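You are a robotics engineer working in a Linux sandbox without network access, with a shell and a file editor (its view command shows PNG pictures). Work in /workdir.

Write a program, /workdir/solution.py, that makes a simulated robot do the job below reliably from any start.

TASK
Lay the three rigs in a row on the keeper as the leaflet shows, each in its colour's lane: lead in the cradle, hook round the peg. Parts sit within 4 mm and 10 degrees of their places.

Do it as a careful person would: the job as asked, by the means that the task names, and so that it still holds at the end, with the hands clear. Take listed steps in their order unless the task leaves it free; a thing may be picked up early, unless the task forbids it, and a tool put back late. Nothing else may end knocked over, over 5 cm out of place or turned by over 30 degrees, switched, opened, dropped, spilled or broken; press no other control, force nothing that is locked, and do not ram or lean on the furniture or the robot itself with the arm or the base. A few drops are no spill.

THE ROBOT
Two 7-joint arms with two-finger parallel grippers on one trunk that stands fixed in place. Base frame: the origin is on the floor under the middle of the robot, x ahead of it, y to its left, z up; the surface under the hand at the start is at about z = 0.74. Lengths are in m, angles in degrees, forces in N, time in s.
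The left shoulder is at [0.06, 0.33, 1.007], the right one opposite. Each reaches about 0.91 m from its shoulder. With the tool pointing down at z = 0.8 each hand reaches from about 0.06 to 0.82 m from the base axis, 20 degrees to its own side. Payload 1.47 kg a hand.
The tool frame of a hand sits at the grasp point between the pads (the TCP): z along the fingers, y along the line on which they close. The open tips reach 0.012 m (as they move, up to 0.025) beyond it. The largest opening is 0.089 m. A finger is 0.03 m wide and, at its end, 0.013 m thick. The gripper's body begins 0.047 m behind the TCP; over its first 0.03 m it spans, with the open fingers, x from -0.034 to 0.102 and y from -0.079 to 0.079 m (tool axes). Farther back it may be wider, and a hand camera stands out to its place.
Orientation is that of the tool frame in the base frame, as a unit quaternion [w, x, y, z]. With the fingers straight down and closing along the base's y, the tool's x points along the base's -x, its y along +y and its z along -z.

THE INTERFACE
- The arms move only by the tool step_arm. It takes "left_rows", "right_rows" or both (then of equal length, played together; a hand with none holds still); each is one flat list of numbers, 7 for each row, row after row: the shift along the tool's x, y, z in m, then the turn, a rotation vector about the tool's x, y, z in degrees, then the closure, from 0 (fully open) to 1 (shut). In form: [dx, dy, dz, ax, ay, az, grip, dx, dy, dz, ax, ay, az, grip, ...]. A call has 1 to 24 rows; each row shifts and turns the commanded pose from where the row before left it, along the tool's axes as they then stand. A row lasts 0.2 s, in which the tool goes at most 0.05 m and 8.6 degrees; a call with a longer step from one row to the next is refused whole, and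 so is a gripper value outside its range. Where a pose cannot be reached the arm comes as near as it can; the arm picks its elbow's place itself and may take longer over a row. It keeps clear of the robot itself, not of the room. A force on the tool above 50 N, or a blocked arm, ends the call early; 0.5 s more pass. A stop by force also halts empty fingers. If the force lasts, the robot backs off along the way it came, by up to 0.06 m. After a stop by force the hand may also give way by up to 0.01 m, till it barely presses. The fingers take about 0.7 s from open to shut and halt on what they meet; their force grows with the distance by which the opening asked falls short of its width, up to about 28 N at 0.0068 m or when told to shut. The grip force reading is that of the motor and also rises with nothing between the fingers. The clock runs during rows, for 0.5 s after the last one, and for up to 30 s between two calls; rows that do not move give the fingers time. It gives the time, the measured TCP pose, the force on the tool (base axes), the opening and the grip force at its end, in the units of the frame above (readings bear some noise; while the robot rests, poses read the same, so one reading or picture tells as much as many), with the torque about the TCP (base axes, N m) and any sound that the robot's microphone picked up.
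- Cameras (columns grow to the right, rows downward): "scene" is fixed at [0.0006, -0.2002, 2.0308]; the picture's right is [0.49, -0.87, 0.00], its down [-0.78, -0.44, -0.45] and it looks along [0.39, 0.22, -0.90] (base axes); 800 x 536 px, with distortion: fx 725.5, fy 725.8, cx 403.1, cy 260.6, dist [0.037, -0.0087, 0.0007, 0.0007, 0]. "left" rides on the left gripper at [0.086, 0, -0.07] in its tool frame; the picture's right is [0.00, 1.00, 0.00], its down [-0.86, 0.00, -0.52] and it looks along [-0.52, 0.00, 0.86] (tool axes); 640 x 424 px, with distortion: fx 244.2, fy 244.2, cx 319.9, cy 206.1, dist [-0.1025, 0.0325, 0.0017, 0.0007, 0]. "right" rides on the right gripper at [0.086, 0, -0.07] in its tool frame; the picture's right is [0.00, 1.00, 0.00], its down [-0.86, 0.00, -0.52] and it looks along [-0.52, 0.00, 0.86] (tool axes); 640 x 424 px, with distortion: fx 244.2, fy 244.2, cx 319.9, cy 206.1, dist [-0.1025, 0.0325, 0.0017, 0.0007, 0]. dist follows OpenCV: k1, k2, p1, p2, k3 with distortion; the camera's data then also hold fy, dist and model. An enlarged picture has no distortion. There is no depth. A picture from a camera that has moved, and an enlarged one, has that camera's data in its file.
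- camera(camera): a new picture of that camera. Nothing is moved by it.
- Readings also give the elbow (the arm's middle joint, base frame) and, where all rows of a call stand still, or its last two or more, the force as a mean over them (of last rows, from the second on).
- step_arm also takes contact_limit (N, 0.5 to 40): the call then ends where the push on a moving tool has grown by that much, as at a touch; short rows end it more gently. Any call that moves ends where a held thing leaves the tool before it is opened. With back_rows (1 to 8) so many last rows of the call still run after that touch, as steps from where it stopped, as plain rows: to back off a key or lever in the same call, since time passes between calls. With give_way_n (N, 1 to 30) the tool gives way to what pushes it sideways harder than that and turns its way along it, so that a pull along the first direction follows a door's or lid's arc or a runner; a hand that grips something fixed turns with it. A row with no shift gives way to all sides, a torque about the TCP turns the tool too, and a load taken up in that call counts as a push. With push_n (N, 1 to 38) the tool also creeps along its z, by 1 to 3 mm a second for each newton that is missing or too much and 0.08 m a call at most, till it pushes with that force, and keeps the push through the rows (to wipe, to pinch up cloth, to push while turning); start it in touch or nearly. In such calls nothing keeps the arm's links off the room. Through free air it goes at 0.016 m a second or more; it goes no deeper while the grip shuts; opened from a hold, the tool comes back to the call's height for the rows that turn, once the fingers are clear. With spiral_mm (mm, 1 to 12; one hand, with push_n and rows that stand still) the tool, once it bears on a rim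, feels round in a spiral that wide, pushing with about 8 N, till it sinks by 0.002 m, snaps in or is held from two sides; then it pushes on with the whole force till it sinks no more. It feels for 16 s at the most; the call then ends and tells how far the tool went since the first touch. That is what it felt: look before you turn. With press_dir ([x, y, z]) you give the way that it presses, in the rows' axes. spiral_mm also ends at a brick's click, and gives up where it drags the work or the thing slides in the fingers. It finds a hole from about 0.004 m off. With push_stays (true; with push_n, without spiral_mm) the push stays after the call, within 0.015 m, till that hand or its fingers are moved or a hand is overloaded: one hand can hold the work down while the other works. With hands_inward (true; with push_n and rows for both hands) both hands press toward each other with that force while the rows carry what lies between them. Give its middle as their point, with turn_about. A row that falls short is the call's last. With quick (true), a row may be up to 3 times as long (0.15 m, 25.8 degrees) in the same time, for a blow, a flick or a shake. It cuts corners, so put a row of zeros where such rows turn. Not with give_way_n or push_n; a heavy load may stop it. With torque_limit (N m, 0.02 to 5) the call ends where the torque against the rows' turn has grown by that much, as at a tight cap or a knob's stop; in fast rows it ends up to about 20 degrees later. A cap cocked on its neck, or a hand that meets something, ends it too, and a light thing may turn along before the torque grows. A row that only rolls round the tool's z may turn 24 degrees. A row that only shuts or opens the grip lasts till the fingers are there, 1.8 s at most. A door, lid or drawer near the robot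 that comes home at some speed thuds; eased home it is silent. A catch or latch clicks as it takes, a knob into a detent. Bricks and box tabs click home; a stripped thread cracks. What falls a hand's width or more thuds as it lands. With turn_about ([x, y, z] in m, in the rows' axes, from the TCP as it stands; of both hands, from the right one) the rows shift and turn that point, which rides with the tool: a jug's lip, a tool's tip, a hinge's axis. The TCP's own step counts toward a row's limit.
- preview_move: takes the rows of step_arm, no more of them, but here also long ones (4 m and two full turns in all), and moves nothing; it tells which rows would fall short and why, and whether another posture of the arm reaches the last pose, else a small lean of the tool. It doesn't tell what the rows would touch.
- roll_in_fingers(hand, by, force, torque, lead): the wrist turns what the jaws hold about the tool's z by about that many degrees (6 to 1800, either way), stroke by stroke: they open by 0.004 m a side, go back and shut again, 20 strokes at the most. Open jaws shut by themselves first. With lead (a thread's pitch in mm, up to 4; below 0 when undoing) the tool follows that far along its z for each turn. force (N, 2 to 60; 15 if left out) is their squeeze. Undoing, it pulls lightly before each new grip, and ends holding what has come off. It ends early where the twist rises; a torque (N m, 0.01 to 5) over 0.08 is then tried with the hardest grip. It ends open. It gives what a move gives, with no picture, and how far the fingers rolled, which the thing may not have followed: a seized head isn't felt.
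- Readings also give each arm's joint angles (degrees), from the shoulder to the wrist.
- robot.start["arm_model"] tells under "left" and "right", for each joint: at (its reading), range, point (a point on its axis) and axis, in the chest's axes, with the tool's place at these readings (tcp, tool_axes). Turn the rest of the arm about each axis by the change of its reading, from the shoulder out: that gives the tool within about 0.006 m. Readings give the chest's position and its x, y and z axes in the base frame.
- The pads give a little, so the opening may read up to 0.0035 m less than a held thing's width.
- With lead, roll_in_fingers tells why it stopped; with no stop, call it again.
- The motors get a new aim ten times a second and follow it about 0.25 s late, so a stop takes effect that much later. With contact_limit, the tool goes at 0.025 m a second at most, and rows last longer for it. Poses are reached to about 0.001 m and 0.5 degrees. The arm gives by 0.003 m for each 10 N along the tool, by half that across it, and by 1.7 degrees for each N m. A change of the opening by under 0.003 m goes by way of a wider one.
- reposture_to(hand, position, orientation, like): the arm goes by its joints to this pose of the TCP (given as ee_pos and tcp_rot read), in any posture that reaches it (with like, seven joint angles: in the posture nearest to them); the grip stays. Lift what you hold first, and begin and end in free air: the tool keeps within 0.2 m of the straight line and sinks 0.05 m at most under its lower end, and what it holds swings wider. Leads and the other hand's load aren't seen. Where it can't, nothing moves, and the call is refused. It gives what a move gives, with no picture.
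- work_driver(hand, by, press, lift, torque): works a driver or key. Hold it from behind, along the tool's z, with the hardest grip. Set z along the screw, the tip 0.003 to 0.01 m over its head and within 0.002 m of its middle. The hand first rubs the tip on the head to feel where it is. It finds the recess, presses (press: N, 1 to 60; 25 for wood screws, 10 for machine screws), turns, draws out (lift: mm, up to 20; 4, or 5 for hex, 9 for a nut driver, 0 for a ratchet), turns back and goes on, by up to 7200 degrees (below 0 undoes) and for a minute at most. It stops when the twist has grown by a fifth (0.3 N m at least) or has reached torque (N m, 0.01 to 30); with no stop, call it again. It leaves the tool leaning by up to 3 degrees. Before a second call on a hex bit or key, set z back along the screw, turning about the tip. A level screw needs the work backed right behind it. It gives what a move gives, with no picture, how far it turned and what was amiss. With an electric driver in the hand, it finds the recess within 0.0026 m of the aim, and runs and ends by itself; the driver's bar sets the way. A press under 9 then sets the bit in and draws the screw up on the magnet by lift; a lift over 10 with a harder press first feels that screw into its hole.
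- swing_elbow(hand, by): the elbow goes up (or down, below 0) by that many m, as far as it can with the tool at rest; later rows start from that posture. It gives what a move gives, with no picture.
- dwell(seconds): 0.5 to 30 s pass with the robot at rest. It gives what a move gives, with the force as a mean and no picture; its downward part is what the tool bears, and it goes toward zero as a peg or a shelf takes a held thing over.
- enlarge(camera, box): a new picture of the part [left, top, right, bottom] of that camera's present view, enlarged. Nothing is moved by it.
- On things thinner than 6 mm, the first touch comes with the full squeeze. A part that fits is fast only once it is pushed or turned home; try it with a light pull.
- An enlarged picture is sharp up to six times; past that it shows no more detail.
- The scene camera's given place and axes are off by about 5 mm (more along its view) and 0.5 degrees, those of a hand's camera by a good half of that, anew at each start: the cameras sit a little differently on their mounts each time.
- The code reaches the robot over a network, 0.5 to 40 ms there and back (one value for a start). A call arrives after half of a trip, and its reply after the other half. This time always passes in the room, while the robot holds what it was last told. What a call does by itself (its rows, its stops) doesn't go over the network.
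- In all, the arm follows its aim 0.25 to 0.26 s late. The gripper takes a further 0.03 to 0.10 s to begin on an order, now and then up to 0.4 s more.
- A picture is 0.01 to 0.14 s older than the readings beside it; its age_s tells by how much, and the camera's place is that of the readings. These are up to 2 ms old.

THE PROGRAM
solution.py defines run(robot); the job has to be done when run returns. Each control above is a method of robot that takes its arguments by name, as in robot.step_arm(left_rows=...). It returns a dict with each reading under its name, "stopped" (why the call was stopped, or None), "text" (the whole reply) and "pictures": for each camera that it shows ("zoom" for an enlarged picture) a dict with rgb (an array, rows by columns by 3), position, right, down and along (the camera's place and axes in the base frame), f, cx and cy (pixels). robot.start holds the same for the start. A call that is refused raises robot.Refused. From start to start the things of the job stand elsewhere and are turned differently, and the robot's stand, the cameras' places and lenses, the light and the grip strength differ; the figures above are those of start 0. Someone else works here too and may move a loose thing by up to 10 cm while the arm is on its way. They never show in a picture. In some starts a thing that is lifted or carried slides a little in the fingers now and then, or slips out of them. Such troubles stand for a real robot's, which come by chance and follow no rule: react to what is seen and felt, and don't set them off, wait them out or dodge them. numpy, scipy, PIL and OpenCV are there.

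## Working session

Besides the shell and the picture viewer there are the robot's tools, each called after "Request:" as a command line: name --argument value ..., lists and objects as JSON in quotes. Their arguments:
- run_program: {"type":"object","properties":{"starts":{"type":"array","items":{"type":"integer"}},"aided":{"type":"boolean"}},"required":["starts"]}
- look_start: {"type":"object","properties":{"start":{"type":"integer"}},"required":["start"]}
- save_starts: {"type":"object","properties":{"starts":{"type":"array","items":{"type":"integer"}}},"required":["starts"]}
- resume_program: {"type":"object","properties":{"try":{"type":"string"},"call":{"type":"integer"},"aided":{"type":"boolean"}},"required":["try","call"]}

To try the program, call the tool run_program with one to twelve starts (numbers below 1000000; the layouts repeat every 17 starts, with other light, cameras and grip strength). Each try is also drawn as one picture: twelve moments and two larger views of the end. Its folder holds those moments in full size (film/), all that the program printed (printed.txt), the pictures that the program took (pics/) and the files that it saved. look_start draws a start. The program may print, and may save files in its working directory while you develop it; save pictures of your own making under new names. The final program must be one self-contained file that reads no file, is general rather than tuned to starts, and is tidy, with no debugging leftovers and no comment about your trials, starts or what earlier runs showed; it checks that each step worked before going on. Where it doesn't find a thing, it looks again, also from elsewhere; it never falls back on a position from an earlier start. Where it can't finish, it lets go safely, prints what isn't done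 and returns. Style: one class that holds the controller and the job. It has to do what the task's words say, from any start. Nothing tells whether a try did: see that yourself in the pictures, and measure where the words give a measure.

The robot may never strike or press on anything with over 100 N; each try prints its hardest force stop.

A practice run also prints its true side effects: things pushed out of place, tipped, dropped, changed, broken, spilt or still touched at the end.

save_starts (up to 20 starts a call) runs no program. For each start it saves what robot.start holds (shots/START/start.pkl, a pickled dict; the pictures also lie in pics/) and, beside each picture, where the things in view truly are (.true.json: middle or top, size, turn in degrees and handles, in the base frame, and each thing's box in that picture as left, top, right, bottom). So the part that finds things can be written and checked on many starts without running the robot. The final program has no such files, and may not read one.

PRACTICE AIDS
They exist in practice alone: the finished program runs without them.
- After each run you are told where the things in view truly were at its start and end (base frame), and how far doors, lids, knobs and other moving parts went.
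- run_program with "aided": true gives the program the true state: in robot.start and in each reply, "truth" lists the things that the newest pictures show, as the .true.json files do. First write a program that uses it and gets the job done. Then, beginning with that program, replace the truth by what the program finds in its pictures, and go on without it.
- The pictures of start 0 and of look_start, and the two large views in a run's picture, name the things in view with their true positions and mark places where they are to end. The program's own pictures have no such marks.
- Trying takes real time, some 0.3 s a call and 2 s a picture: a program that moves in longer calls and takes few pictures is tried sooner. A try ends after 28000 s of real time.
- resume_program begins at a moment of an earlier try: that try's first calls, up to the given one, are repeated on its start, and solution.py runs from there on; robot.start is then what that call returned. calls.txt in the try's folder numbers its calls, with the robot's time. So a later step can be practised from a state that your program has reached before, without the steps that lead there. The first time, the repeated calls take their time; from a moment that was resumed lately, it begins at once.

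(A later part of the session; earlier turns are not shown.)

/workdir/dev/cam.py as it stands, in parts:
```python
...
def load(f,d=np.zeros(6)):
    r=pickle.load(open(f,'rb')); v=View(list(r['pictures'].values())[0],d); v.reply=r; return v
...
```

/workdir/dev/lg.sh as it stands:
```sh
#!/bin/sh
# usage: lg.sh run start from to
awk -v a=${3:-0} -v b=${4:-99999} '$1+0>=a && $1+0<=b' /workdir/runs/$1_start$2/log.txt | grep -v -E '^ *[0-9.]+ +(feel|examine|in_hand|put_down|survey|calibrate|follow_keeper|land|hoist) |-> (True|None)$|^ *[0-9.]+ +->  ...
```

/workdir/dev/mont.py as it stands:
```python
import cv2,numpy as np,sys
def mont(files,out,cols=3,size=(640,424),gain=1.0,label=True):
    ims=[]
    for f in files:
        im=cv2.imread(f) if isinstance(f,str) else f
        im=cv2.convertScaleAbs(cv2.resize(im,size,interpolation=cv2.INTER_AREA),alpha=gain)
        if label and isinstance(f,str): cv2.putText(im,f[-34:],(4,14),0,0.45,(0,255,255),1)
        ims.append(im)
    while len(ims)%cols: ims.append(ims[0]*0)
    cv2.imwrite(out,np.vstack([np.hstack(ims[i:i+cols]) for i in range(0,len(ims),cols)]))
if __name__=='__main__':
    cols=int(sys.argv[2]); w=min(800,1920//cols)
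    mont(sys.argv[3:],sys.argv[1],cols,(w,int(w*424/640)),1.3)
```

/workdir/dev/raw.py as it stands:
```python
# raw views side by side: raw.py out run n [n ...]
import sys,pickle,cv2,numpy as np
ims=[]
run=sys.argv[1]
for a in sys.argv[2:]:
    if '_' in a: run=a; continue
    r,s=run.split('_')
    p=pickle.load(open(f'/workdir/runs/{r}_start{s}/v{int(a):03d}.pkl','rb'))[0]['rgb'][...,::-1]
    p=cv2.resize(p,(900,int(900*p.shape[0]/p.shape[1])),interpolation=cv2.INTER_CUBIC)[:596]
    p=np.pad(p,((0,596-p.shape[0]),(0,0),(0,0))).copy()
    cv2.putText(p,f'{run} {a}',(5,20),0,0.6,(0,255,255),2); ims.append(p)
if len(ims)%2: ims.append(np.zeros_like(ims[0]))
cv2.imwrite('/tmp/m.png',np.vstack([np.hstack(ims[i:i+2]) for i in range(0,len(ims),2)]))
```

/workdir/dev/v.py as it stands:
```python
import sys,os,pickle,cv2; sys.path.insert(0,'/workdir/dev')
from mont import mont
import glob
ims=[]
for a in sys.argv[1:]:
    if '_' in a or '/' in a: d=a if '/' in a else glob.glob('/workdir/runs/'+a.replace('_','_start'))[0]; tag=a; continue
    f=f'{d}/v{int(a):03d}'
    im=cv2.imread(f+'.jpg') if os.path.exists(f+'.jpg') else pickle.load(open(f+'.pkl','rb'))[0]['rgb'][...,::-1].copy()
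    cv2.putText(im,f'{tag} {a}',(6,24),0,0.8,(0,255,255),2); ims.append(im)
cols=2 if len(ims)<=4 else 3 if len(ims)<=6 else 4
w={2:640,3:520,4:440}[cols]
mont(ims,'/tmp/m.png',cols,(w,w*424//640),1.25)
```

View /tmp/m.png

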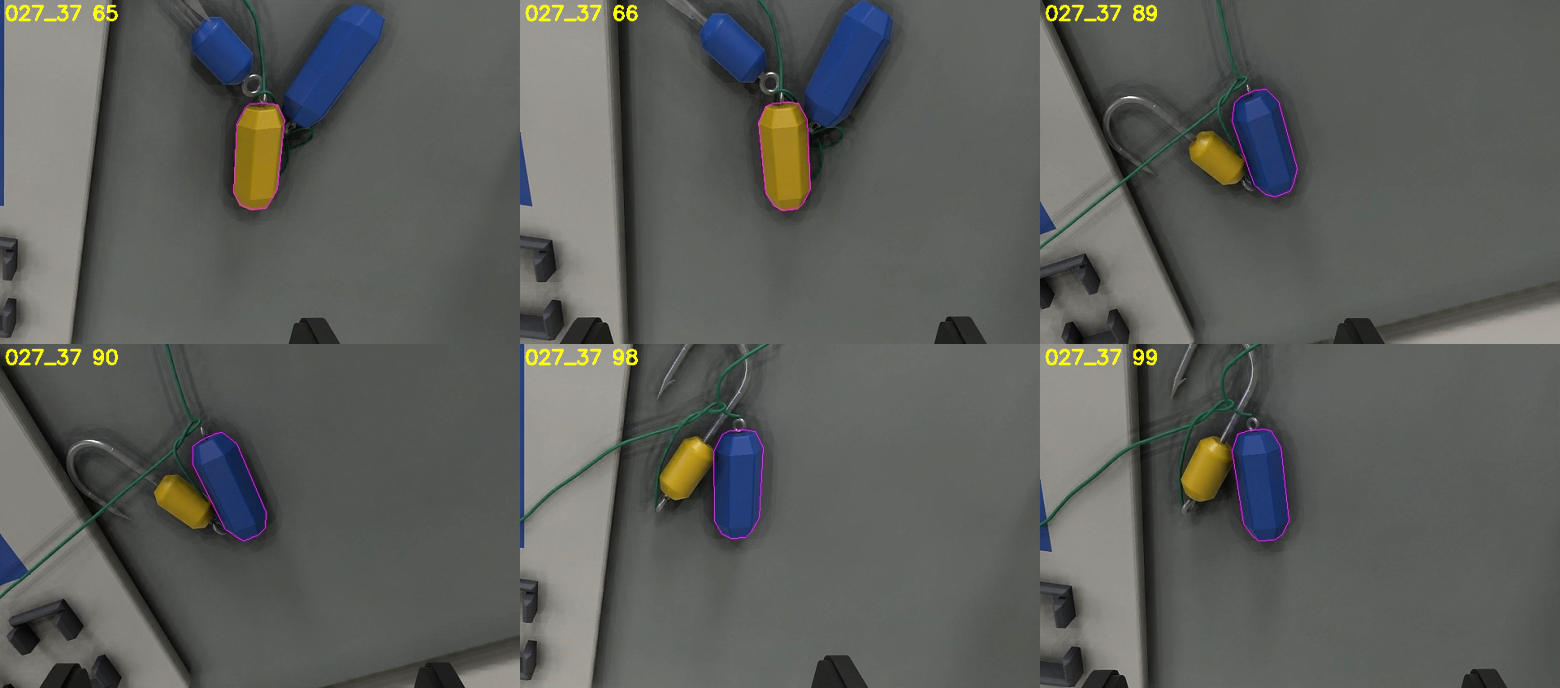

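```bash
cd /workdir; W=200 dev/lg.sh 027 37 481 620 | grep -v " fol "; python3 dev/raw.py 027_37 50 52 53 54 55 56
```

```text
492 -> {'hook': '[.3125 .0749 .7475 48.5 -0.3 15.1]', 'lead': '[.4673 .0411 .7645 -159.3 -3.3 13.7]'}
496 ON 50 yes
496 fetch blue hook
505 fit [51, 52] blue hook [.3776 .0831 .7556 2.9 -1.5 15.9] m0.23 w1.00 TRUE [.3783 .0813 .754 ] 3 t13
505 pick right blue hook [.3776 .0831 .7556 2.9 -1.5 15.9] .005
512 -> [-.0012 .0000 .0025 0.0 -0.4 8.9] None
512 layout free right hook way 135 [.547 .036 .749] [.4128 .1710 .7559 134.9 0.0 0.0]
557 -> {'hook': '[.3964 .0492 .7647 137.5 3.2 43.0]', 'lead': '[.5079 .0603 .7651 127.4 11.9 2.0]'}
557 fetch yellow hook
565 fit [55, 56] yellow hook [.3876 .0488 .7584 121.8 9.6 13.2] m0.72 w0.91 TRUE [.3889 .0479 .754 ] 122 t14
565 fit [55, 56] yellow hook [.3876 .0488 .7583 121.8 9.5 13.1] m0.71 w0.95 TRUE [.3889 .0479 .754 ] 122 t14
565 fit [55, 56] yellow hook [.3876 .0488 .7584 121.8 9.5 13.3] m0.70 w0.95 TRUE [.3889 .0479 .754 ] 122 t14
565 fit [56] yellow hook [.3866 .0498 .7598 120.6 11.2 13.2] m0.21 w1.00 TRUE [.3889 .0479 .754 ] 122 t14
565 fit [56] yellow hook [.3867 .0496 .7591 120.7 10.7 12.5] m0.21 w1.00 TRUE [.3889 .0479 .754 ] 122 t14
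565 pick right yellow hook [.3866 .0498 .7598 120.6 11.2 13.2] .005
573 -> [-.0010 .0000 .0051 0.0 5.6 5.9] None
573 layout keep yellow hook [-.0010 .0000 .0051 0.0 5.6 5.9] [.5079 .0603 .7651 127.4 11.9 2.0] way 129 [ .631 -.397 0.74 ] [.6225 -.1592 .7469 84.9 0.0 0.0]
592 follow_keeper
593 keeper 57 [.4531 -.2785 .7519 -0.2 0.0 0.0] [ 1.9 -0.9 -0.4] [-0.32 0.1 0.27] 0.27 [0.46, -0.28, .753]
593 -> .
593 layout keep yellow hook [-.0010 .0000 .0051 0.0 5.6 5.9] [.5079 .0603 .7651 127.4 11.9 2.0] way 129 [ .631 -.397 0.74 ] [.6225 -.1592 .7469 84.9 0.0 0.0]
614 seat_lead yellow
```

View /tmp/m.png

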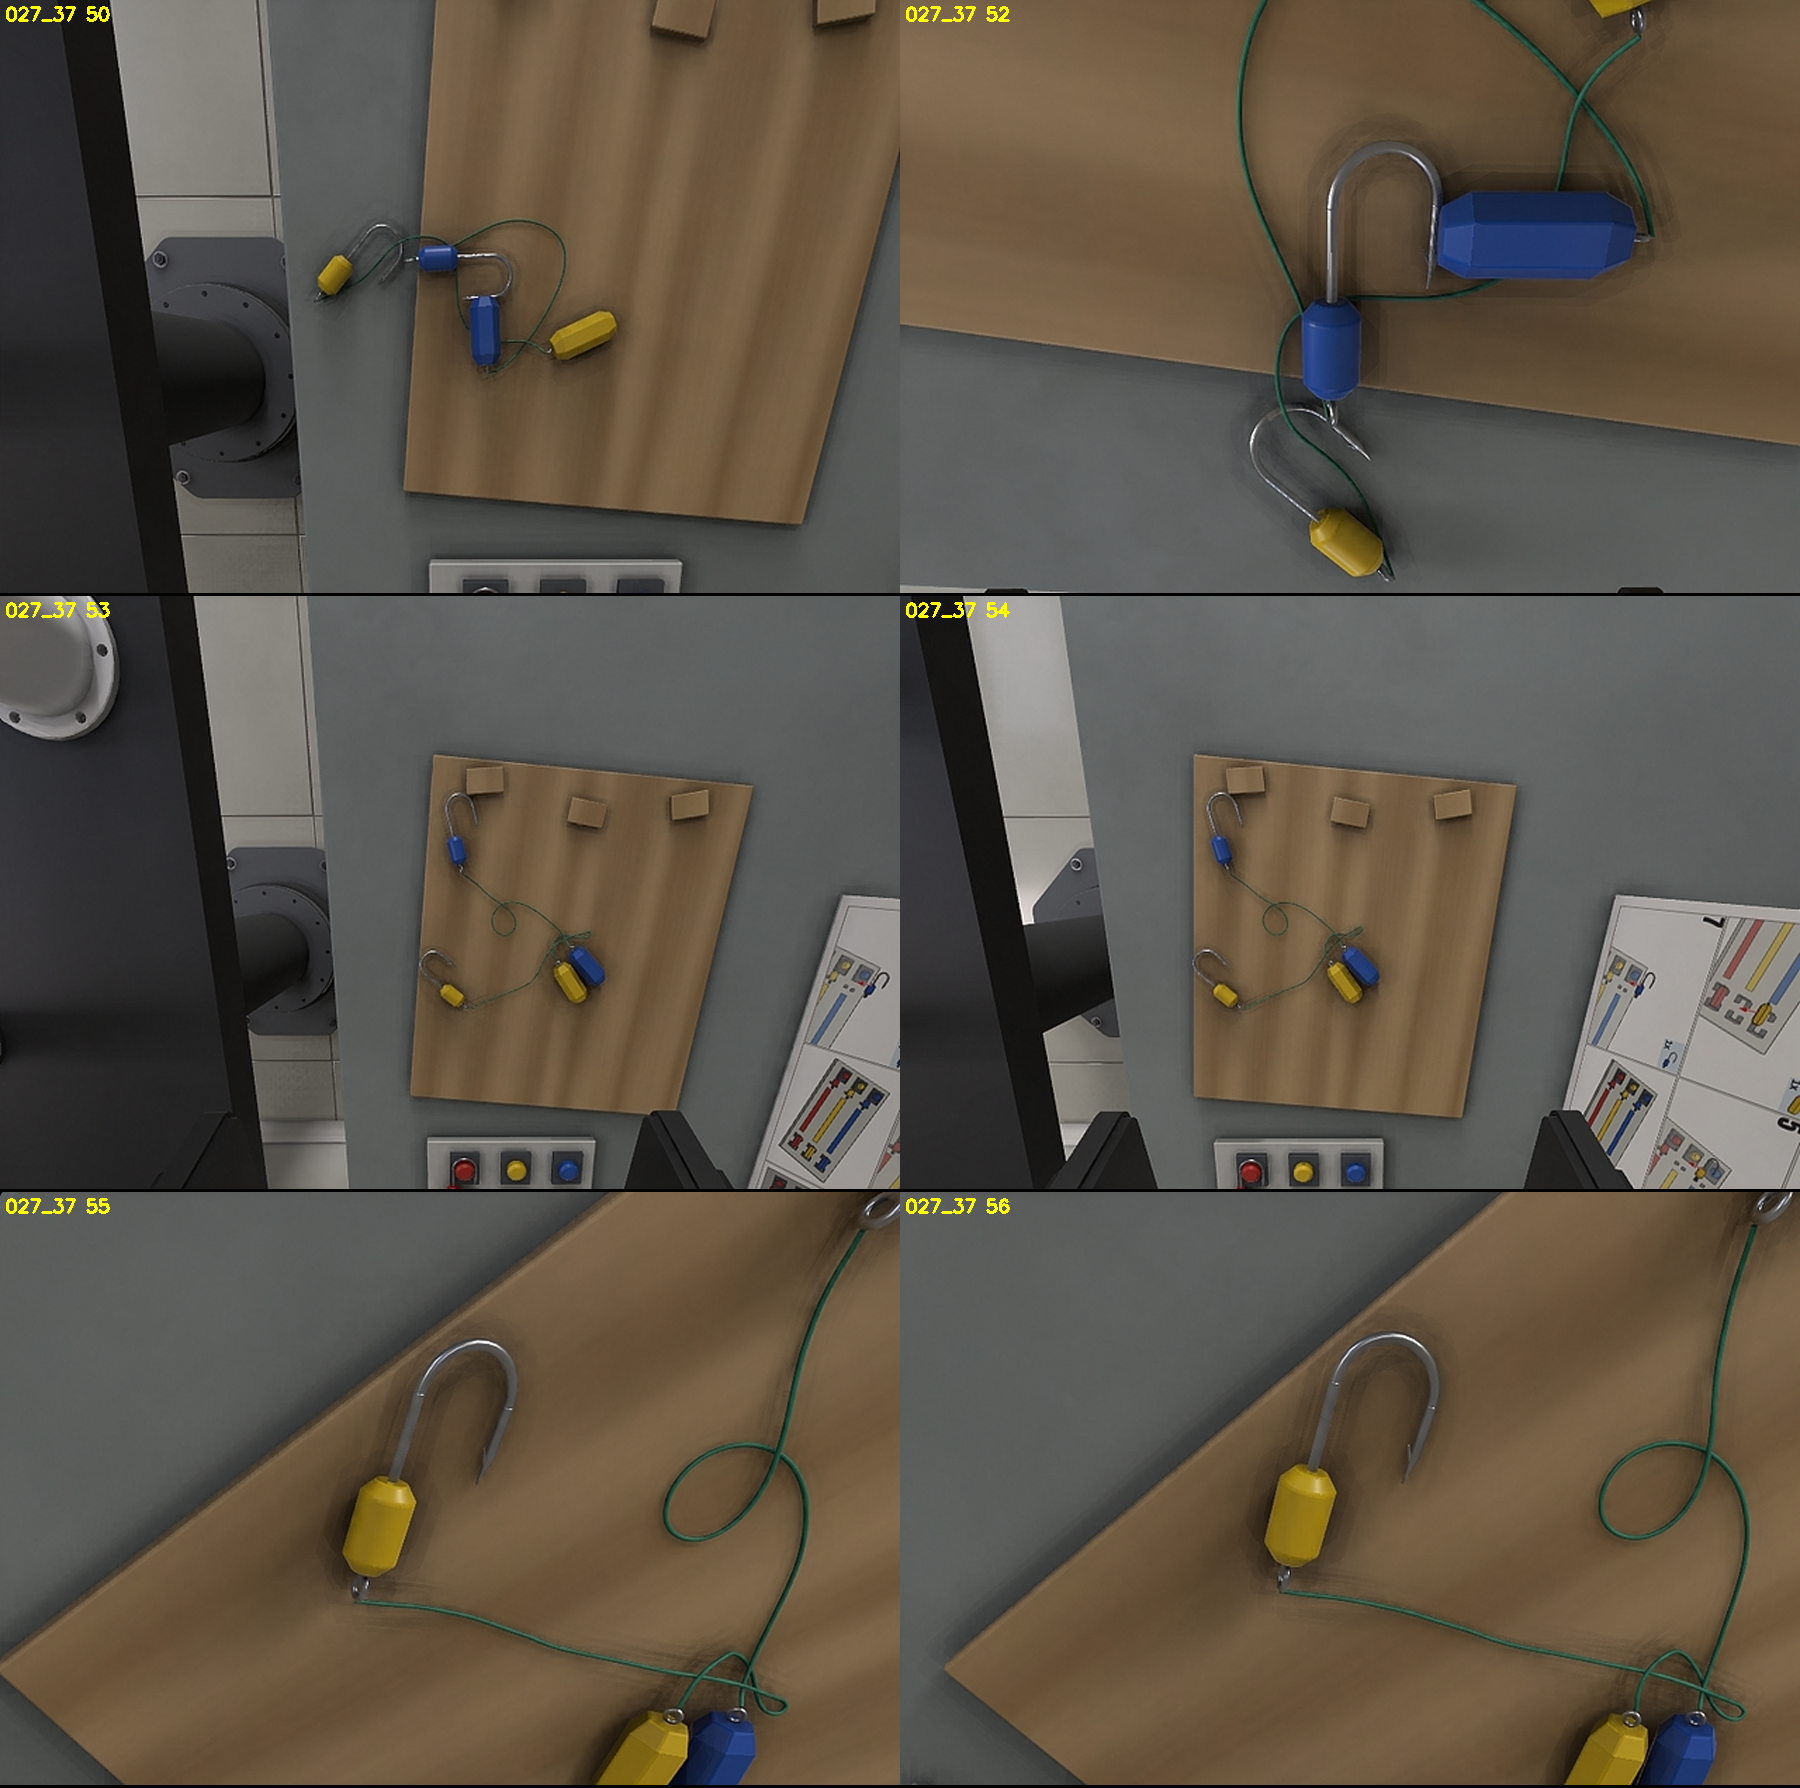

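```bash
cd /workdir; W=200 dev/lg.sh 027 32 490 735 | grep -v " fol [tN]" | cut -c1-170; python3 dev/raw.py 027_32 51 53 54 56 58 59
```

```text
490 fit [46, 47] red lead [.3985 -.4004 .7602 269.6 -0.9 -1.6] m0.07 w1.00 TRUE [ .398 -.397 0.76 ] 90 t180
501 -> {'hook': '[.3219 .2273 .7454 256.2 -12.3 16.8]', 'lead': '[.3428 .0642 .7507 17.2 -4.3 -4.2]'}
505 ON 50 []
505 fetch yellow hook
516 fit [51, 52] yellow hook [.3217 .2265 .7461 252.4 -2.6 19.3] m0.14 w0.91 TRUE [.3221 .227 .745 ] -107 t13
516 pick right yellow hook [.3217 .2265 .7461 252.4 -2.6 19.3] .005
523 -> [-.0010 .0000 .0014 0.0 -2.6 11.9] None
523 layout keep yellow hook [-.0010 .0000 .0014 0.0 -2.6 11.9] [.3428 .0642 .7507 17.2 -4.3 -4.2] way 150 [ .639 -.391 0.74 ] [.6231 -.1612 .7466 84.9 0.0 0.0]
528 -> False
528 abandon right hook
531 -> False
531 -> False
540 -> {'hook': '[.3129 .1420 .7456 274.3 -1.5 -160.9]', 'lead': '[.3418 .0687 .7491 29.5 -1.5 -2.3]'}
540 fetch yellow hook
550 fit [55, 56] yellow hook [.3127 .1415 .7463 274.6 -1.6 -165.0] m0.26 w1.00 TRUE [.3133 .1424 0.75 ] -85 t161
550 pick right yellow hook [.3127 .1415 .7463 274.6 -1.6 -165.0] .005
560 -> [-.0003 .0000 .0023 0.0 -0.3 -172.1] [ .9598 -.2805 0. ]
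560 shift right yellow hook [-.0003 .0000 .0023 0.0 -0.3 -172.1] [.3358 .1347 .7463 274.6 0.0 0.0]
571 -> False
571 fetch yellow lead
580 fit [57, 58] yellow lead [.3412 .0672 .7465 29.8 -0.5 -0.4] m0.15 w1.00 TRUE [.344 0.07 .749] 30 t2
580 pick right yellow lead [.3412 .0672 .7465 29.8 -0.5 -0.4] .005
587 -> [.0002 .0000 .0051 0.0 -0.1 0.1] None
587 layout keep yellow lead [.0002 .0000 .0051 0.0 -0.1 0.1] [.3359 .1350 .7647 -85.3 0.3 165.9] way -90 [ .613 -.141 0.74 ] [.6028 -.3411 .7476 89.9 0.0 0.0]
603 follow_keeper
604 keeper 59 [.4529 -.2800 .7516 -0.2 0.0 0.0] [-1.9 1.6 -2. ] [-0.1 -0.03 -0. ] 0.27 [0.46, -0.28, .753]
604 -> .
604 layout keep yellow lead [.0002 .0000 .0051 0.0 -0.1 0.1] [.3359 .1350 .7647 -85.3 0.3 165.9] way -90 [ .613 -.141 0.74 ] [.6028 -.3411 .7476 89.9 0.0 0.0]
624 seat_lead yellow
629 fit [60, 61] yellow lead [.6018 -.3429 .7470 90.1 -0.7 0.8] m0.18 w1.00 TRUE [ .602 -.339 .749] 90 t2
629 pick right yellow lead [.6018 -.3429 .7470 90.1 -0.7 0.8] .003
635 -> [.0007 .0000 .0035 0.0 -0.1 -0.1] None
637 shift right yellow lead [.0007 .0000 .0035 0.0 -0.1 -0.1] [.6028 -.3411 .7476 99.9 0.0 0.0]
646 -> False
655 -> {'hook': '[.6131 -.1732 .7476 89.9 0.0 0.0]', 'lead': '[.6038 -.3382 .7482 77.2 -3.4 -11.8]'}
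655 seat_lead yellow
662 fit [64, 65] yellow lead [.6044 -.3387 .7474 76.9 -1.5 0.5] m0.15 w1.00 TRUE [ .605 -.335 .749] 77 t3
662 pick right yellow lead [.6044 -.3387 .7474 76.9 -1.5 0.5] .003
669 -> [-.0001 .0000 .0027 0.0 -0.8 0.3] None
671 fit [66] yellow lead [.6054 -.3394 .7870 76.8 -4.0 5.1] m0.23 w1.00 TRUE [ .606 -.336 .788] 77 t3
672 RING 67 0 TRUE [ .606 -.336 .788] 77 t3
679 shift right yellow lead [-.0001 .0000 .0027 0.0 -0.8 0.3] [.6028 -.3411 .7476 99.9 0.0 0.0]
687 -> False
695 -> {'hook': '[.6131 -.1732 .7476 89.9 0.0 0.0]', 'lead': '[.4904 -.3529 .7572 94.9 -4.4 -0.4]'}
695 seat_lead yellow
702 fit [70, 71] yellow lead [.4912 -.3526 .7587 96.7 -0.2 3.8] m0.15 w1.00 TRUE [ .491 -.349 0.76 ] 96 t0
702 pick right yellow lead [.4912 -.3526 .7587 96.7 -0.2 3.8] .003
708 -> [.0000 .0000 .0024 0.0 -0.0 0.4] None
711 fit [72] yellow lead [.4922 -.3516 .7991 97.6 -2.9 -2.4] m0.19 w1.00 TRUE [ .492 -.348 0.8 ] 97 t0
712 RING 73 0 TRUE [ .492 -.348 0.8 ] 97 t0
718 set_in yellow lead [.0000 .0000 .0024 0.0 -0.0 0.4]
721 fit [74] yellow lead [.4529 -.4001 .7840 90.3 -1.5 -7.1] m0.21 w1.00 TRUE [ .453 -.396 .786] 90 t7
728 check yellow lead
733 fit [75, 76] yellow lead [.4531 -.4001 .7598 269.7 -0.6 -2.7] m0.09 w1.00 TRUE [ .453 -.397 0.76 ] 90 t0
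733 seat_hook yellow
```

View /tmp/m.png

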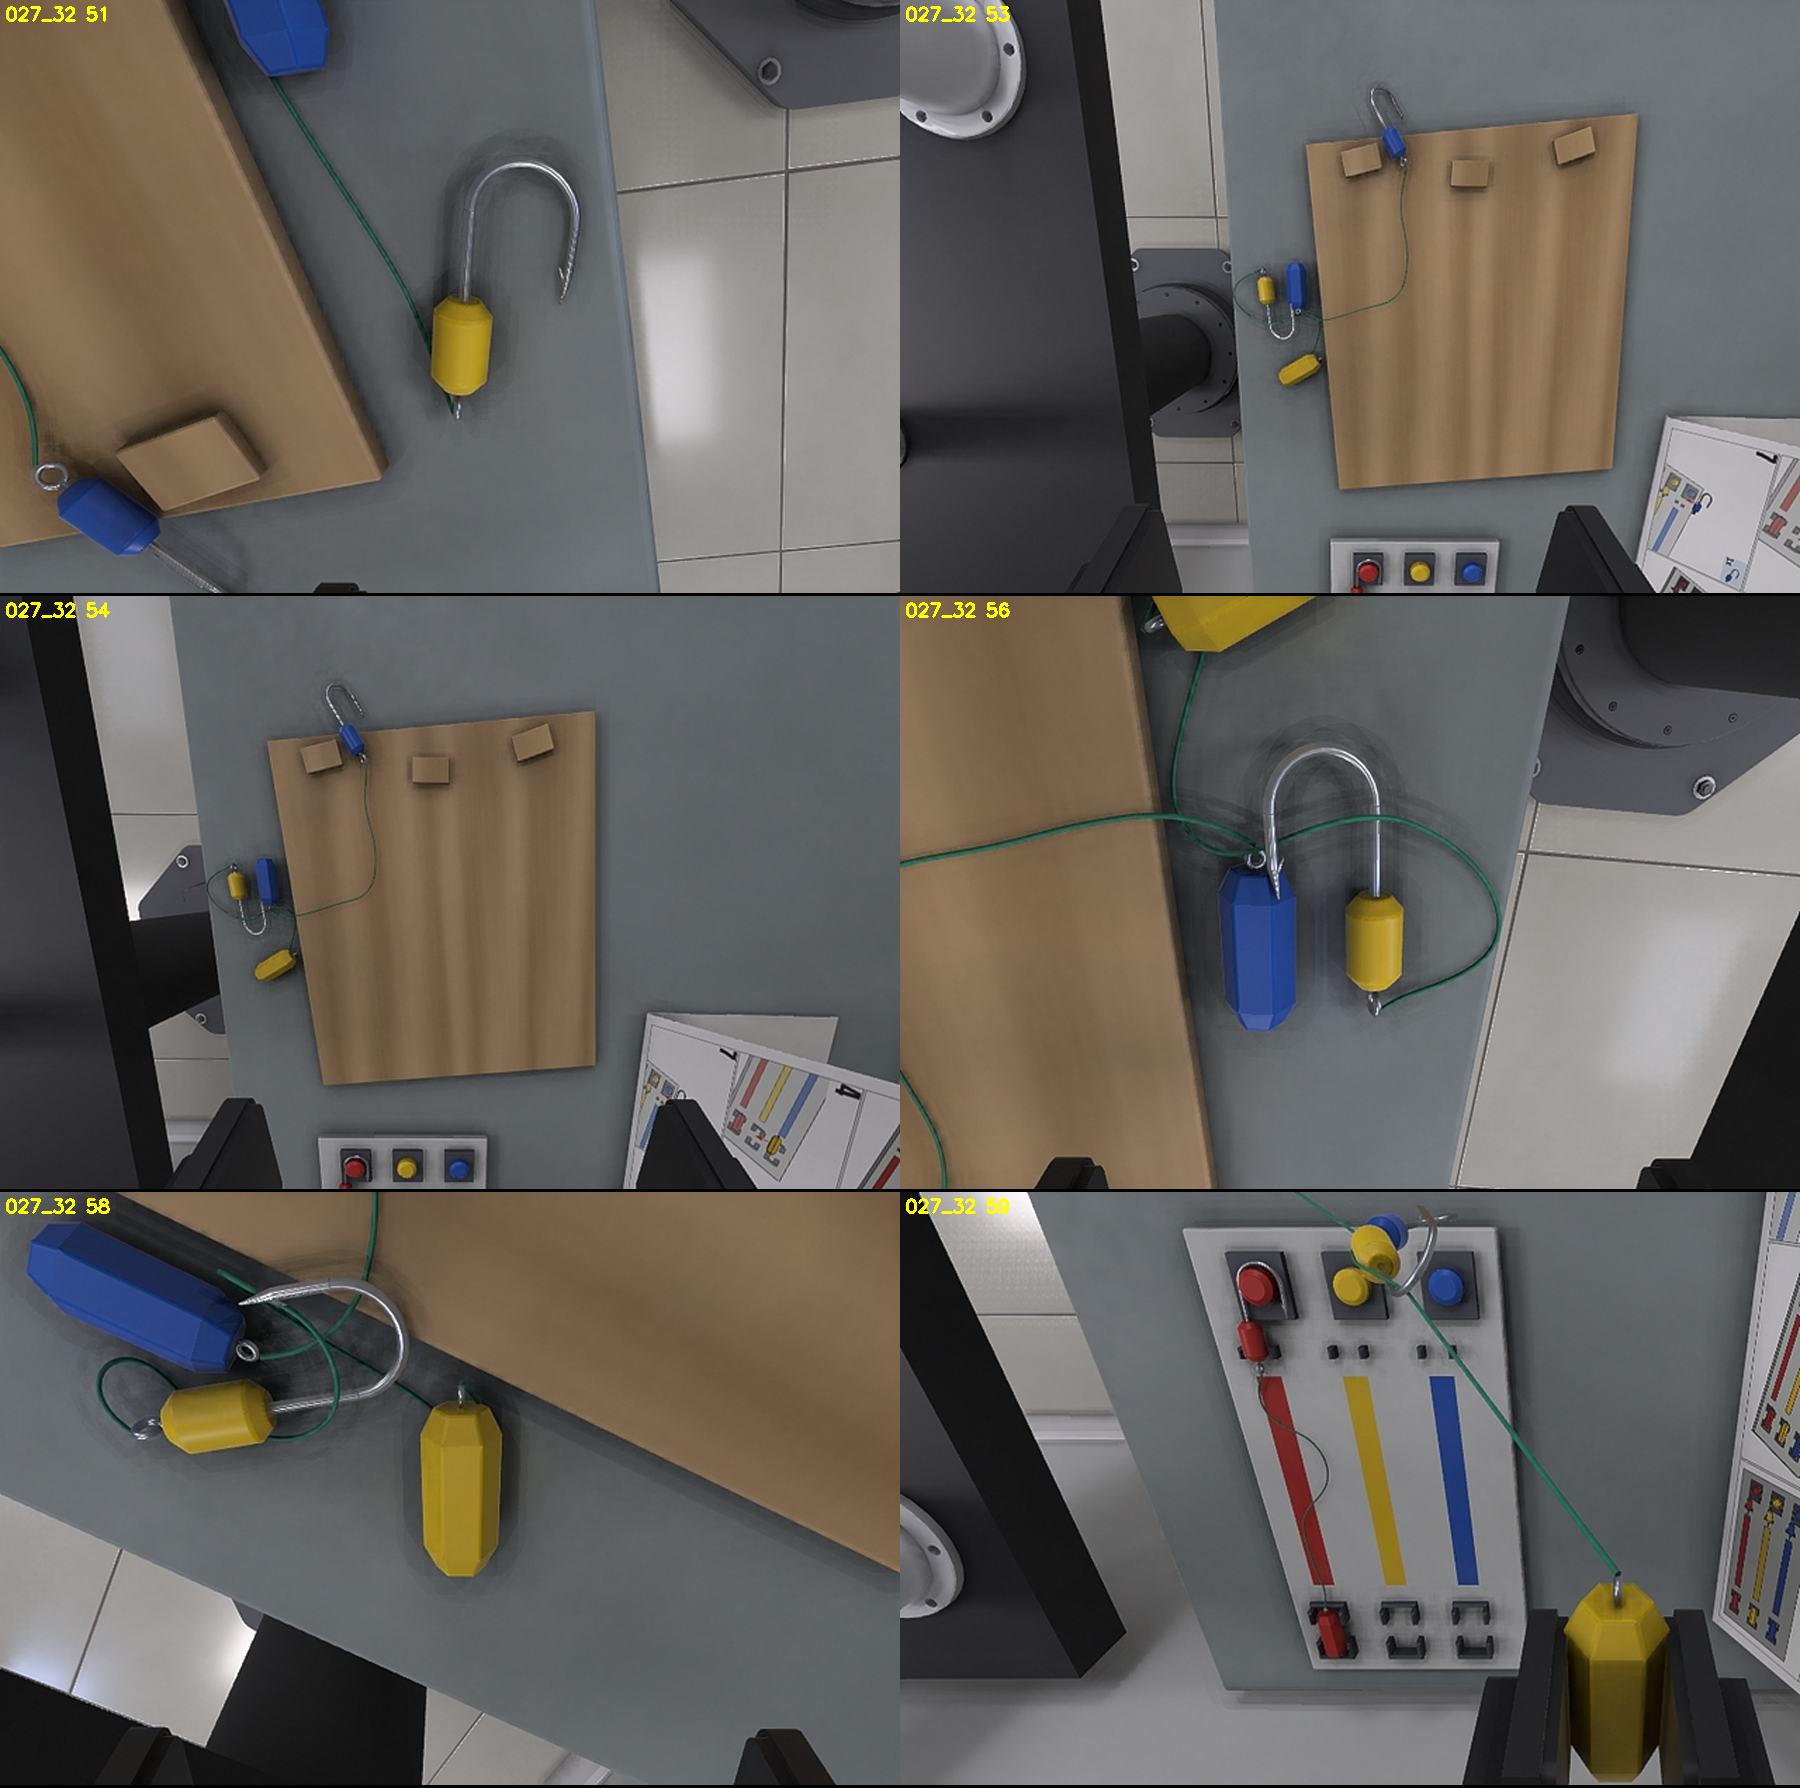

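```bash
cd /workdir; cat > dev/side.py <<'E'
import glob,re,sys,numpy as np
for f in sorted(glob.glob('/workdir/runs/02[67]_start*/log.txt')):
    L=open(f).read().split('\n'); last='';touch=''
    for i,l in enumerate(L):
        m=re.match(r' *([\d.]+) +(\S+) ?(.*)',l)
        if not m: continue
        if m[2]=='fit': last=m[3]
        if m[2]=='pick': pk=m[3]; touch=''
        if m[2]=='follow' and 'force' in m[3]: touch=m[3]
        if m[2]=='feel' and 'hook' in pk:
            p=[float(x) for x in re.search(r'\[([^]]*)\]',pk)[1].split()]
            bite=float(pk.split()[-1]); off=re.search(r'off \[([^]]*)\]',touch)
            tz=re.search(r'\[([^]]*)\]',touch)[1].split()
            v=re.match(r'\[([^]]*)\]',last)[1].split(', ')[-1]
            print(f.split('/')[3][:3]+'_'+f.split('start')[1].split('/')[0],v,m[1],pk.split()[0],'z %.4f p %.0f r %.0f'%(p[2],p[4],p[5]),'bite',bite,'reached %.1f'%(bite*1000-float(off[1].split()[2])),'tipz',tz[2],'hand',tz[4],tz[5],last.split('TRUE')[-1])
E
python3 dev/side.py
```

```text
026_33 11 55.0 right z 0.7557 p -1 r 11 bite 0.005 reached -1.5 tipz 0.7573 hand -0.4 6.8  [0.3742 0.1616 0.754 ] -27 t11
027_26 53 405.9 left z 0.7458 p 2 r 16 bite 0.005 reached 1.9 tipz 0.7439 hand 0.9 7.0  [0.564  0.2491 0.745 ] 103 t13
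027_27 11 52.1 right z 0.7461 p 2 r 14 bite 0.005 reached -5.4 tipz 0.7515 hand 1.0 6.9  [ 0.4183 -0.005   0.745 ] 135 t13
027_27 13 76.0 right z 0.7447 p 25 r -65 bite 0.005 reached -5.5 tipz 0.7502 hand 6.1 7.3  [ 0.4109 -0.0133  0.756 ] 135 t75
027_27 28 274.1 right z 0.7550 p -2 r 14 bite 0.002 reached 0.2 tipz 0.7548 hand -1.3 7.2  [ 0.5433 -0.2187  0.757 ] 3 t14
027_27 40 377.8 right z 0.7450 p 1 r 12 bite 0.005 reached 1.4 tipz 0.7436 hand 0.3 7.0  [0.3608 0.1875 0.745 ] -105 t14
027_27 42 413.2 right z 0.7455 p -2 r 16 bite 0.005 reached 1.8 tipz 0.7438 hand -0.9 7.4  [0.3716 0.1453 0.745 ] -170 t14
027_27 70 662.6 left z 0.7470 p -8 r -0 bite 0.005 reached -4.2 tipz 0.7512 hand -3.9 7.1  [0.6575 0.2701 0.75  ] -59 t9
027_27 72 686.3 left z 0.7455 p -2 r -108 bite 0.005 reached -5.7 tipz 0.7513 hand -1.1 6.9  [0.6624 0.2763 0.759 ] -59 t92
027_29 31 229.1 right z 0.7553 p -0 r 12 bite 0.005 reached 1.4 tipz 0.7540 hand -0.3 7.2  [0.355  0.1527 0.754 ] 107 t14
027_29 44 418.9 right z 0.7451 p -4 r 16 bite 0.005 reached 2.0 tipz 0.7432 hand -2.2 7.0  [ 0.5731 -0.1706  0.745 ] 46 t14
027_32 56 555.2 right z 0.7463 p -2 r -165 bite 0.005 reached 2.0 tipz 0.7444 hand -0.9 6.8  [0.3133 0.1424 0.75  ] -85 t161
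027_32 78 751.1 right z 0.7576 p -0 r 48 bite 0.002 reached -4.7 tipz 0.7624 hand -0.1 6.7  [ 0.5415 -0.2173  0.752 ] -13 t48
027_35 31 218.6 right z 0.7476 p 12 r -104 bite 0.005 reached -3.2 tipz 0.7508 hand 5.7 7.0  [0.3644 0.0949 0.755 ] 164 t105
027_35 33 241.5 right z 0.7495 p 13 r 176 bite 0.005 reached -1.3 tipz 0.7508 hand 5.9 7.1  [0.3655 0.0853 0.746 ] 160 t167
027_35 48 469.0 right z 0.7461 p -0 r 13 bite 0.005 reached -11.5 tipz 0.7577 hand -0.4 6.8  [ 0.6768 -0.2132  0.745 ] 106 t14
027_35 50 493.6 right z 0.7462 p -2 r 15 bite 0.005 reached -3.6 tipz 0.7498 hand -1.1 7.3  [ 0.6719 -0.2103  0.745 ] 79 t14
027_35 63 627.4 right z 0.7459 p -2 r 16 bite 0.005 reached -4.9 tipz 0.7509 hand -1.1 6.9  [ 0.696  -0.3062  0.745 ] -137 t13
027_35 76 759.5 right z 0.7457 p -1 r 13 bite 0.005 reached -14.5 tipz 0.7603 hand -0.4 6.9  [ 0.7051 -0.314   0.745 ] 119 t13
027_37 13 65.3 left z 0.7487 p 13 r -54 bite 0.005 reached -9.0 tipz 0.7578 hand 6.1 7.4  [0.6089 0.2454 0.753 ] 35 t54
027_37 21 193.4 right z 0.7568 p 0 r 15 bite 0.005 reached -10.1 tipz 0.7669 hand -0.1 6.9  [0.5012 0.06   0.754 ] -62 t14
027_37 40 417.2 right z 0.7493 p -6 r 14 bite 0.002 reached -6.1 tipz 0.7554 hand -3.1 6.9  [ 0.4979 -0.2224  0.757 ] 6 t14
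027_37 113 1166.2 right z 0.7461 p 0 r 12 bite 0.005 reached 1.7 tipz 0.7444 hand 0.4 6.9  [ 0.6751 -0.2326  0.745 ] -146 t14
027_37 122 1288.0 right z 0.7464 p -1 r 12 bite 0.005 reached -5.7 tipz 0.7522 hand -0.3 7.0  [ 0.5886 -0.1749  0.745 ] 117 t13
027_37 124 1312.6 right z 0.7466 p -1 r 17 bite 0.005 reached -1.9 tipz 0.7486 hand -0.2 7.0  [ 0.5926 -0.1709  0.745 ] 117 t13
027_38 11 54.1 right z 0.7474 p -9 r 2 bite 0.005 reached 0.6 tipz 0.7468 hand -4.4 6.7  [0.5253 0.1027 0.749 ] 147 t9
027_38 13 83.5 right z 0.7454 p 1 r 16 bite 0.005 reached -0.1 tipz 0.7455 hand 0.7 7.0  [0.5333 0.121  0.745 ] 104 t14
027_38 28 272.8 right z 0.7574 p -1 r 168 bite 0.002 reached -6.1 tipz 0.7635 hand -1.0 6.9  [ 0.3634 -0.205   0.757 ] -175 t166
027_38 32 315.4 right z 0.7580 p 1 r -46 bite 0.002 reached -5.6 tipz 0.7636 hand 0.7 7.2  [ 0.3594 -0.2036  0.765 ] -167 t45
027_38 34 338.6 right z 0.7583 p -2 r 16 bite 0.002 reached -4.5 tipz 0.7628 hand -0.7 7.1  [ 0.3636 -0.1977  0.757 ] -170 t14
027_38 36 361.5 right z 0.7577 p 2 r -74 bite 0.002 reached -3.3 tipz 0.7610 hand 0.8 6.8  [ 0.3628 -0.2119  0.768 ] 173 t75
027_39 31 223.3 right z 0.7474 p 1 r 15 bite 0.005 reached 0.0 tipz 0.7475 hand 0.3 7.1  [0.3614 0.2343 0.745 ] -179 t13
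027_39 33 249.2 right z 0.7473 p -1 r 17 bite 0.005 reached 1.5 tipz 0.7458 hand -0.4 6.9  [0.3753 0.2489 0.745 ] 169 t14
027_40 77 617.2 right z 0.7541 p -1 r 10 bite 0.005 reached 1.6 tipz 0.7525 hand -0.5 7.0  [0.3787 0.1178 0.754 ] -29 t11
027_42 51 307.4 left z 0.7450 p -2 r 15 bite 0.005 reached 1.8 tipz 0.7432 hand -1.1 6.7  [0.6323 0.2301 0.745 ] -55 t13
```

```bash
cd /workdir; W=200 dev/lg.sh 027 35 351 510 | grep -v " fol [tN]" | cut -c1-160; python3 dev/v.py 027_35 48 50 59 63 72 76 027_38 28 30 32 34 36 38
```

```text
351 fetch yellow hook
366 fit [40, 41] yellow hook [.4492 -.0431 .7565 239.5 5.5 -24.1] minf w0.16 TRUE [ .4909 -.0384 .755 ] -80 t5
366 fit [40, 41] yellow hook [.4904 -.0395 .7565 280.7 4.6 2.6] m0.22 w1.00 TRUE [ .4909 -.0384 .755 ] -80 t5
366 pick right yellow hook [.4904 -.0395 .7565 280.7 4.6 2.6] .005
376 -> [-.0001 .0000 .0046 0.0 2.6 -4.5] None
376 layout keep yellow hook [-.0001 .0000 .0046 0.0 2.6 -4.5] [.5666 .0590 .7560 -135.5 -0.1 0.1] way 69 [ .652 -.455 0.74 ] [.6740 -.2122 .7466 84.5 0.0 0.0]
397 follow_keeper
397 keeper 42 [.5051 -.3300 .7516 -0.7 0.0 0.0] [ 2.5 0.8 -3.3] [-0.17 -0.06 0.43] 0.34 [0.51, -0.33, .753]
397 -> .
397 layout keep yellow hook [-.0001 .0000 .0046 0.0 2.6 -4.5] [.5666 .0590 .7560 -135.5 -0.1 0.1] way 69 [ .652 -.455 0.74 ] [.6740 -.2122 .7466 84.5 0.0 0.0]
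419 seat_lead yellow
429 fit [43, 44] yellow lead [.6732 -.4230 .7469 69.7 0.9 2.9] m0.14 w1.00 TRUE [ .674 -.419 .748] 70 t120
429 pick right yellow lead [.6732 -.4230 .7469 69.7 0.9 2.9] .003
436 -> [-.0004 .0000 .0030 0.0 0.3 -0.2] None
439 fit [45] yellow lead [.6737 -.4225 .7867 68.2 -3.3 1.4] m0.31 w1.00 TRUE [ .675 -0.42 .788] 70 t120
440 RING 46 -60 TRUE [ .675 -0.42 .788] 70 t120
440 shift right yellow lead [-.0004 .0000 .0030 0.0 0.3 -0.2] [.6524 -.4170 .7476 159.5 0.0 0.0]
455 fetch yellow hook
464 fit [47, 48] yellow hook [.6767 -.2114 .7561 91.4 -16.0 -7.1] m0.83 w0.35 TRUE [ .6768 -.2132 .745 ] 106 t14
464 fit [47, 48] yellow hook [.6771 -.2147 .7461 105.5 -0.4 13.0] m0.16 w1.00 TRUE [ .6768 -.2132 .745 ] 106 t14
464 pick right yellow hook [.6771 -.2147 .7461 105.5 -0.4 13.0] .005
473 drag right hook [.6771 -.2147 .7461 105.5 -0.4 13.0] [-.9646 -.2637 0. ]
473 rub right hook [.6771 -.2147 .7461 105.5 -0.4 13.0] [-.0289 -.0079 0. ] 105.51828002463743
482 -> None None
482 -> False
482 fetch yellow hook
487 fit [49, 50] yellow hook [.6703 -.2114 .7541 113.5 -18.8 50.7] m1.49 w0.10 TRUE [ .6719 -.2103 .745 ] 79 t14
487 fit [49, 50] yellow hook [.6720 -.2112 .7505 76.5 23.3 -49.7] m1.03 w0.65 TRUE [ .6719 -.2103 .745 ] 79 t14
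487 fit [49, 50] yellow hook [.6730 -.2120 .7460 81.4 5.8 12.7] m1.04 w0.55 TRUE [ .6719 -.2103 .745 ] 79 t14
487 fit [50] yellow hook [.6719 -.2113 .7462 79.3 -2.3 15.1] m0.13 w1.00 TRUE [ .6719 -.2103 .745 ] 79 t14
487 fit [50] yellow hook [.6719 -.2113 .7462 79.4 -2.7 15.2] m0.12 w1.00 TRUE [ .6719 -.2103 .745 ] 79 t14
487 pick right yellow hook [.6719 -.2113 .7462 79.3 -2.3 15.1] .005
498 drag right hook [.6719 -.2113 .7462 79.3 -2.3 15.1] [ .9222 -.3868 -0. ]
498 rub right hook [.6719 -.2113 .7462 79.3 -2.3 15.1] [ .0277 -.0116 -0. ] 79.28264159436505
507 -> None None
507 -> False
507 fetch yellow lead
```

View /tmp/m.png

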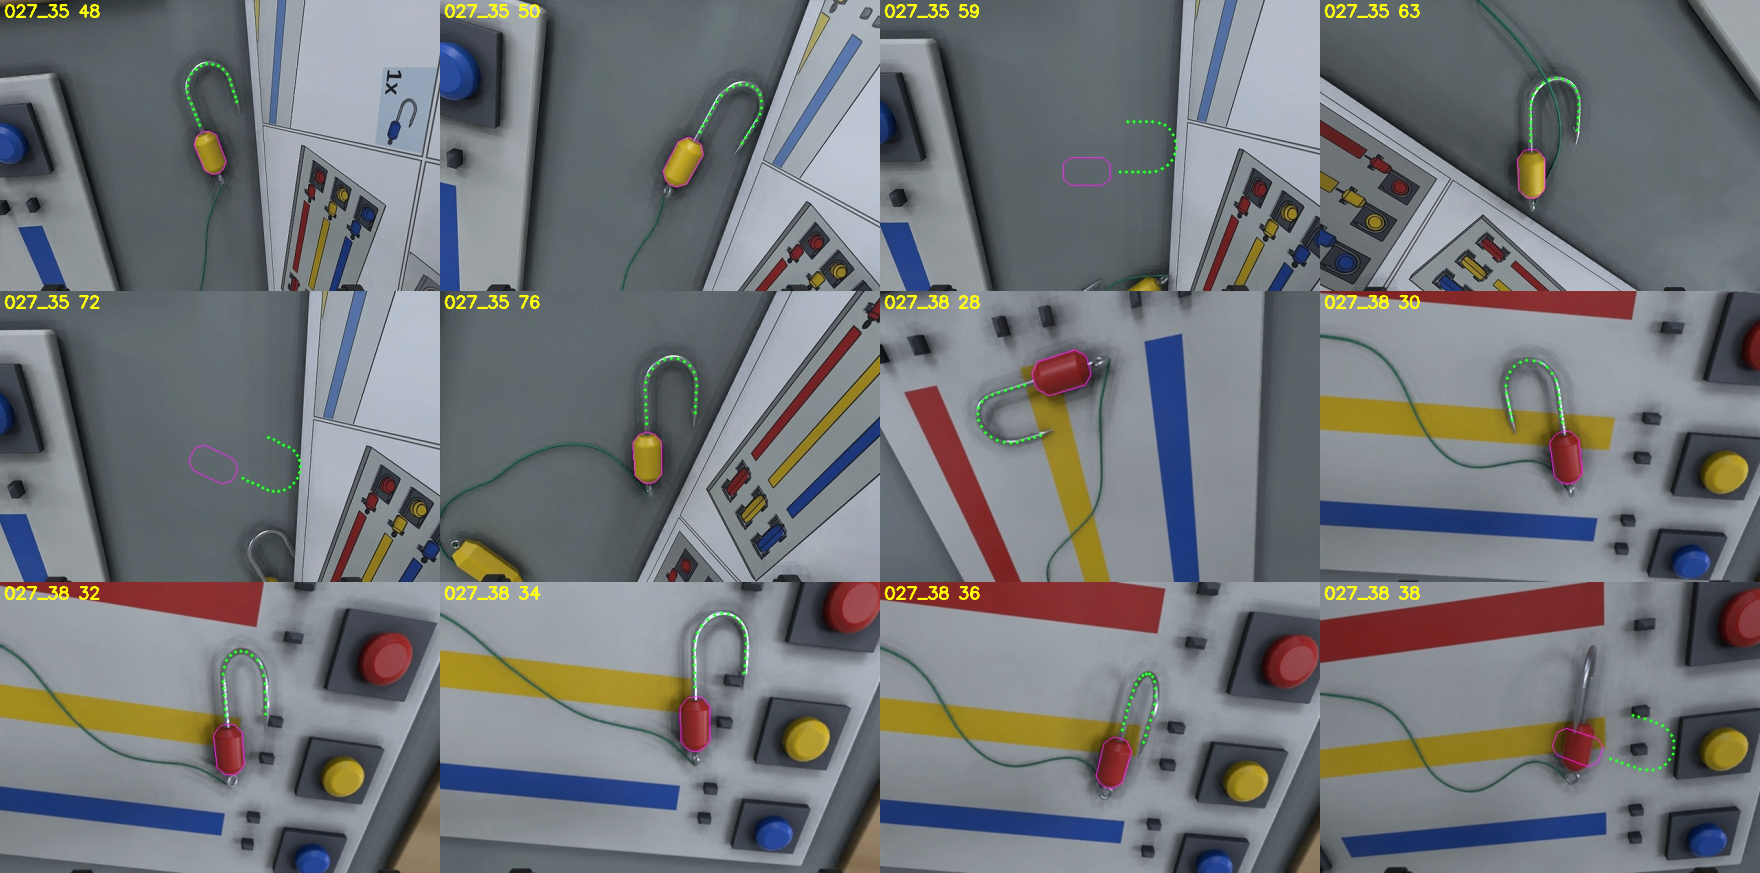

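```bash
cd /workdir; awk '$1+0>=1050 && $1+0<=1146' runs/027_start32/log.txt | grep -v " follow " | sed -E 's/ +/ /g' | cut -c1-170; python3 - <<'E'
import pickle
p=pickle.load(open('/workdir/runs/027_start32/v132.pkl','rb'))
for t in p[3]:
    if 'yellow' in t['name'] or 'keeper' in t['name']: print({k:t[k] for k in t if k in('name','centre','size','yaw','tilt')})
E
python3 dev/raw.py 027_32 125 132 133 134
```

```text
1053.9 check yellow hook
1058.8 fit [114, 115] yellow hook [0.4534 -0.1774 0.7596 89.7 -0.7 -6.7] m0.25 w0.95 TRUE [ 0.4538 -0.1772 0.759 ] 90 t0
1058.8 -> True
1058.8 -> True
1058.8 check yellow lead
1068.2 follow_keeper
1069.2 keeper 118 [0.4531 -0.2803 0.7516 -0.2 0.0 0.0] [-1.9 1.6 -2. ] [-0.1 -0.03 -0. ] 0.24 [0.46, -0.28, 0.753]
1069.2 -> .
1074.2 follow_keeper
1075.2 keeper 121 [0.4532 -0.2805 0.7516 -0.2 0.0 0.0] [-1.9 1.6 -2. ] [-0.1 -0.03 -0. ] 0.29 [0.46, -0.28, 0.753]
1075.2 -> .
1080.5 follow_keeper
1081.5 keeper 124 [0.4529 -0.2799 0.7516 -0.1 0.0 0.0] [-1.9 1.6 -2. ] [-0.1 -0.03 -0. ] 0.24 [0.46, -0.28, 0.753]
1081.5 -> .
1081.5 -> False
1081.5 -> False
1081.5 survey yellow
1085.0 reposture right None [0.4674 -0.2966 0.9553 89.9 -4.9 -0.3] off [ 0.4 -0.9 -0.4] F [0.9, 0.8, -0.4] w 0.0886 J3 -10.7 cr 0.065
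1107.9 examine right yellow lead
1121.5 -> None
1121.5 examine right yellow lead
1134.0 -> None
1134.0 examine right yellow lead
1145.3 -> None
1145.3 -> {'hook': '[0.4534 -0.1774 0.7596 89.7 -0.7 -6.7]'}
1145.3 survey yellow
{'name': 'yellow beaded hook', 'centre': [0.463, -0.165, 0.759], 'size': [0.067, 0.033, 0.014], 'yaw': -90.0, 'tilt': 0}
{'name': 'yellow lead weight', 'centre': [0.45, -0.33, 0.76], 'size': [0.045, 0.018, 0.016], 'yaw': -88.0, 'tilt': 0}
{'name': 'rig keeper', 'centre': [0.46, -0.28, 0.753], 'size': [0.33, 0.18, 0.027], 'yaw': -90.0, 'tilt': 0}
{'name': 'yellow rig braid', 'centre': [0.446, -0.223, 0.757]}
```

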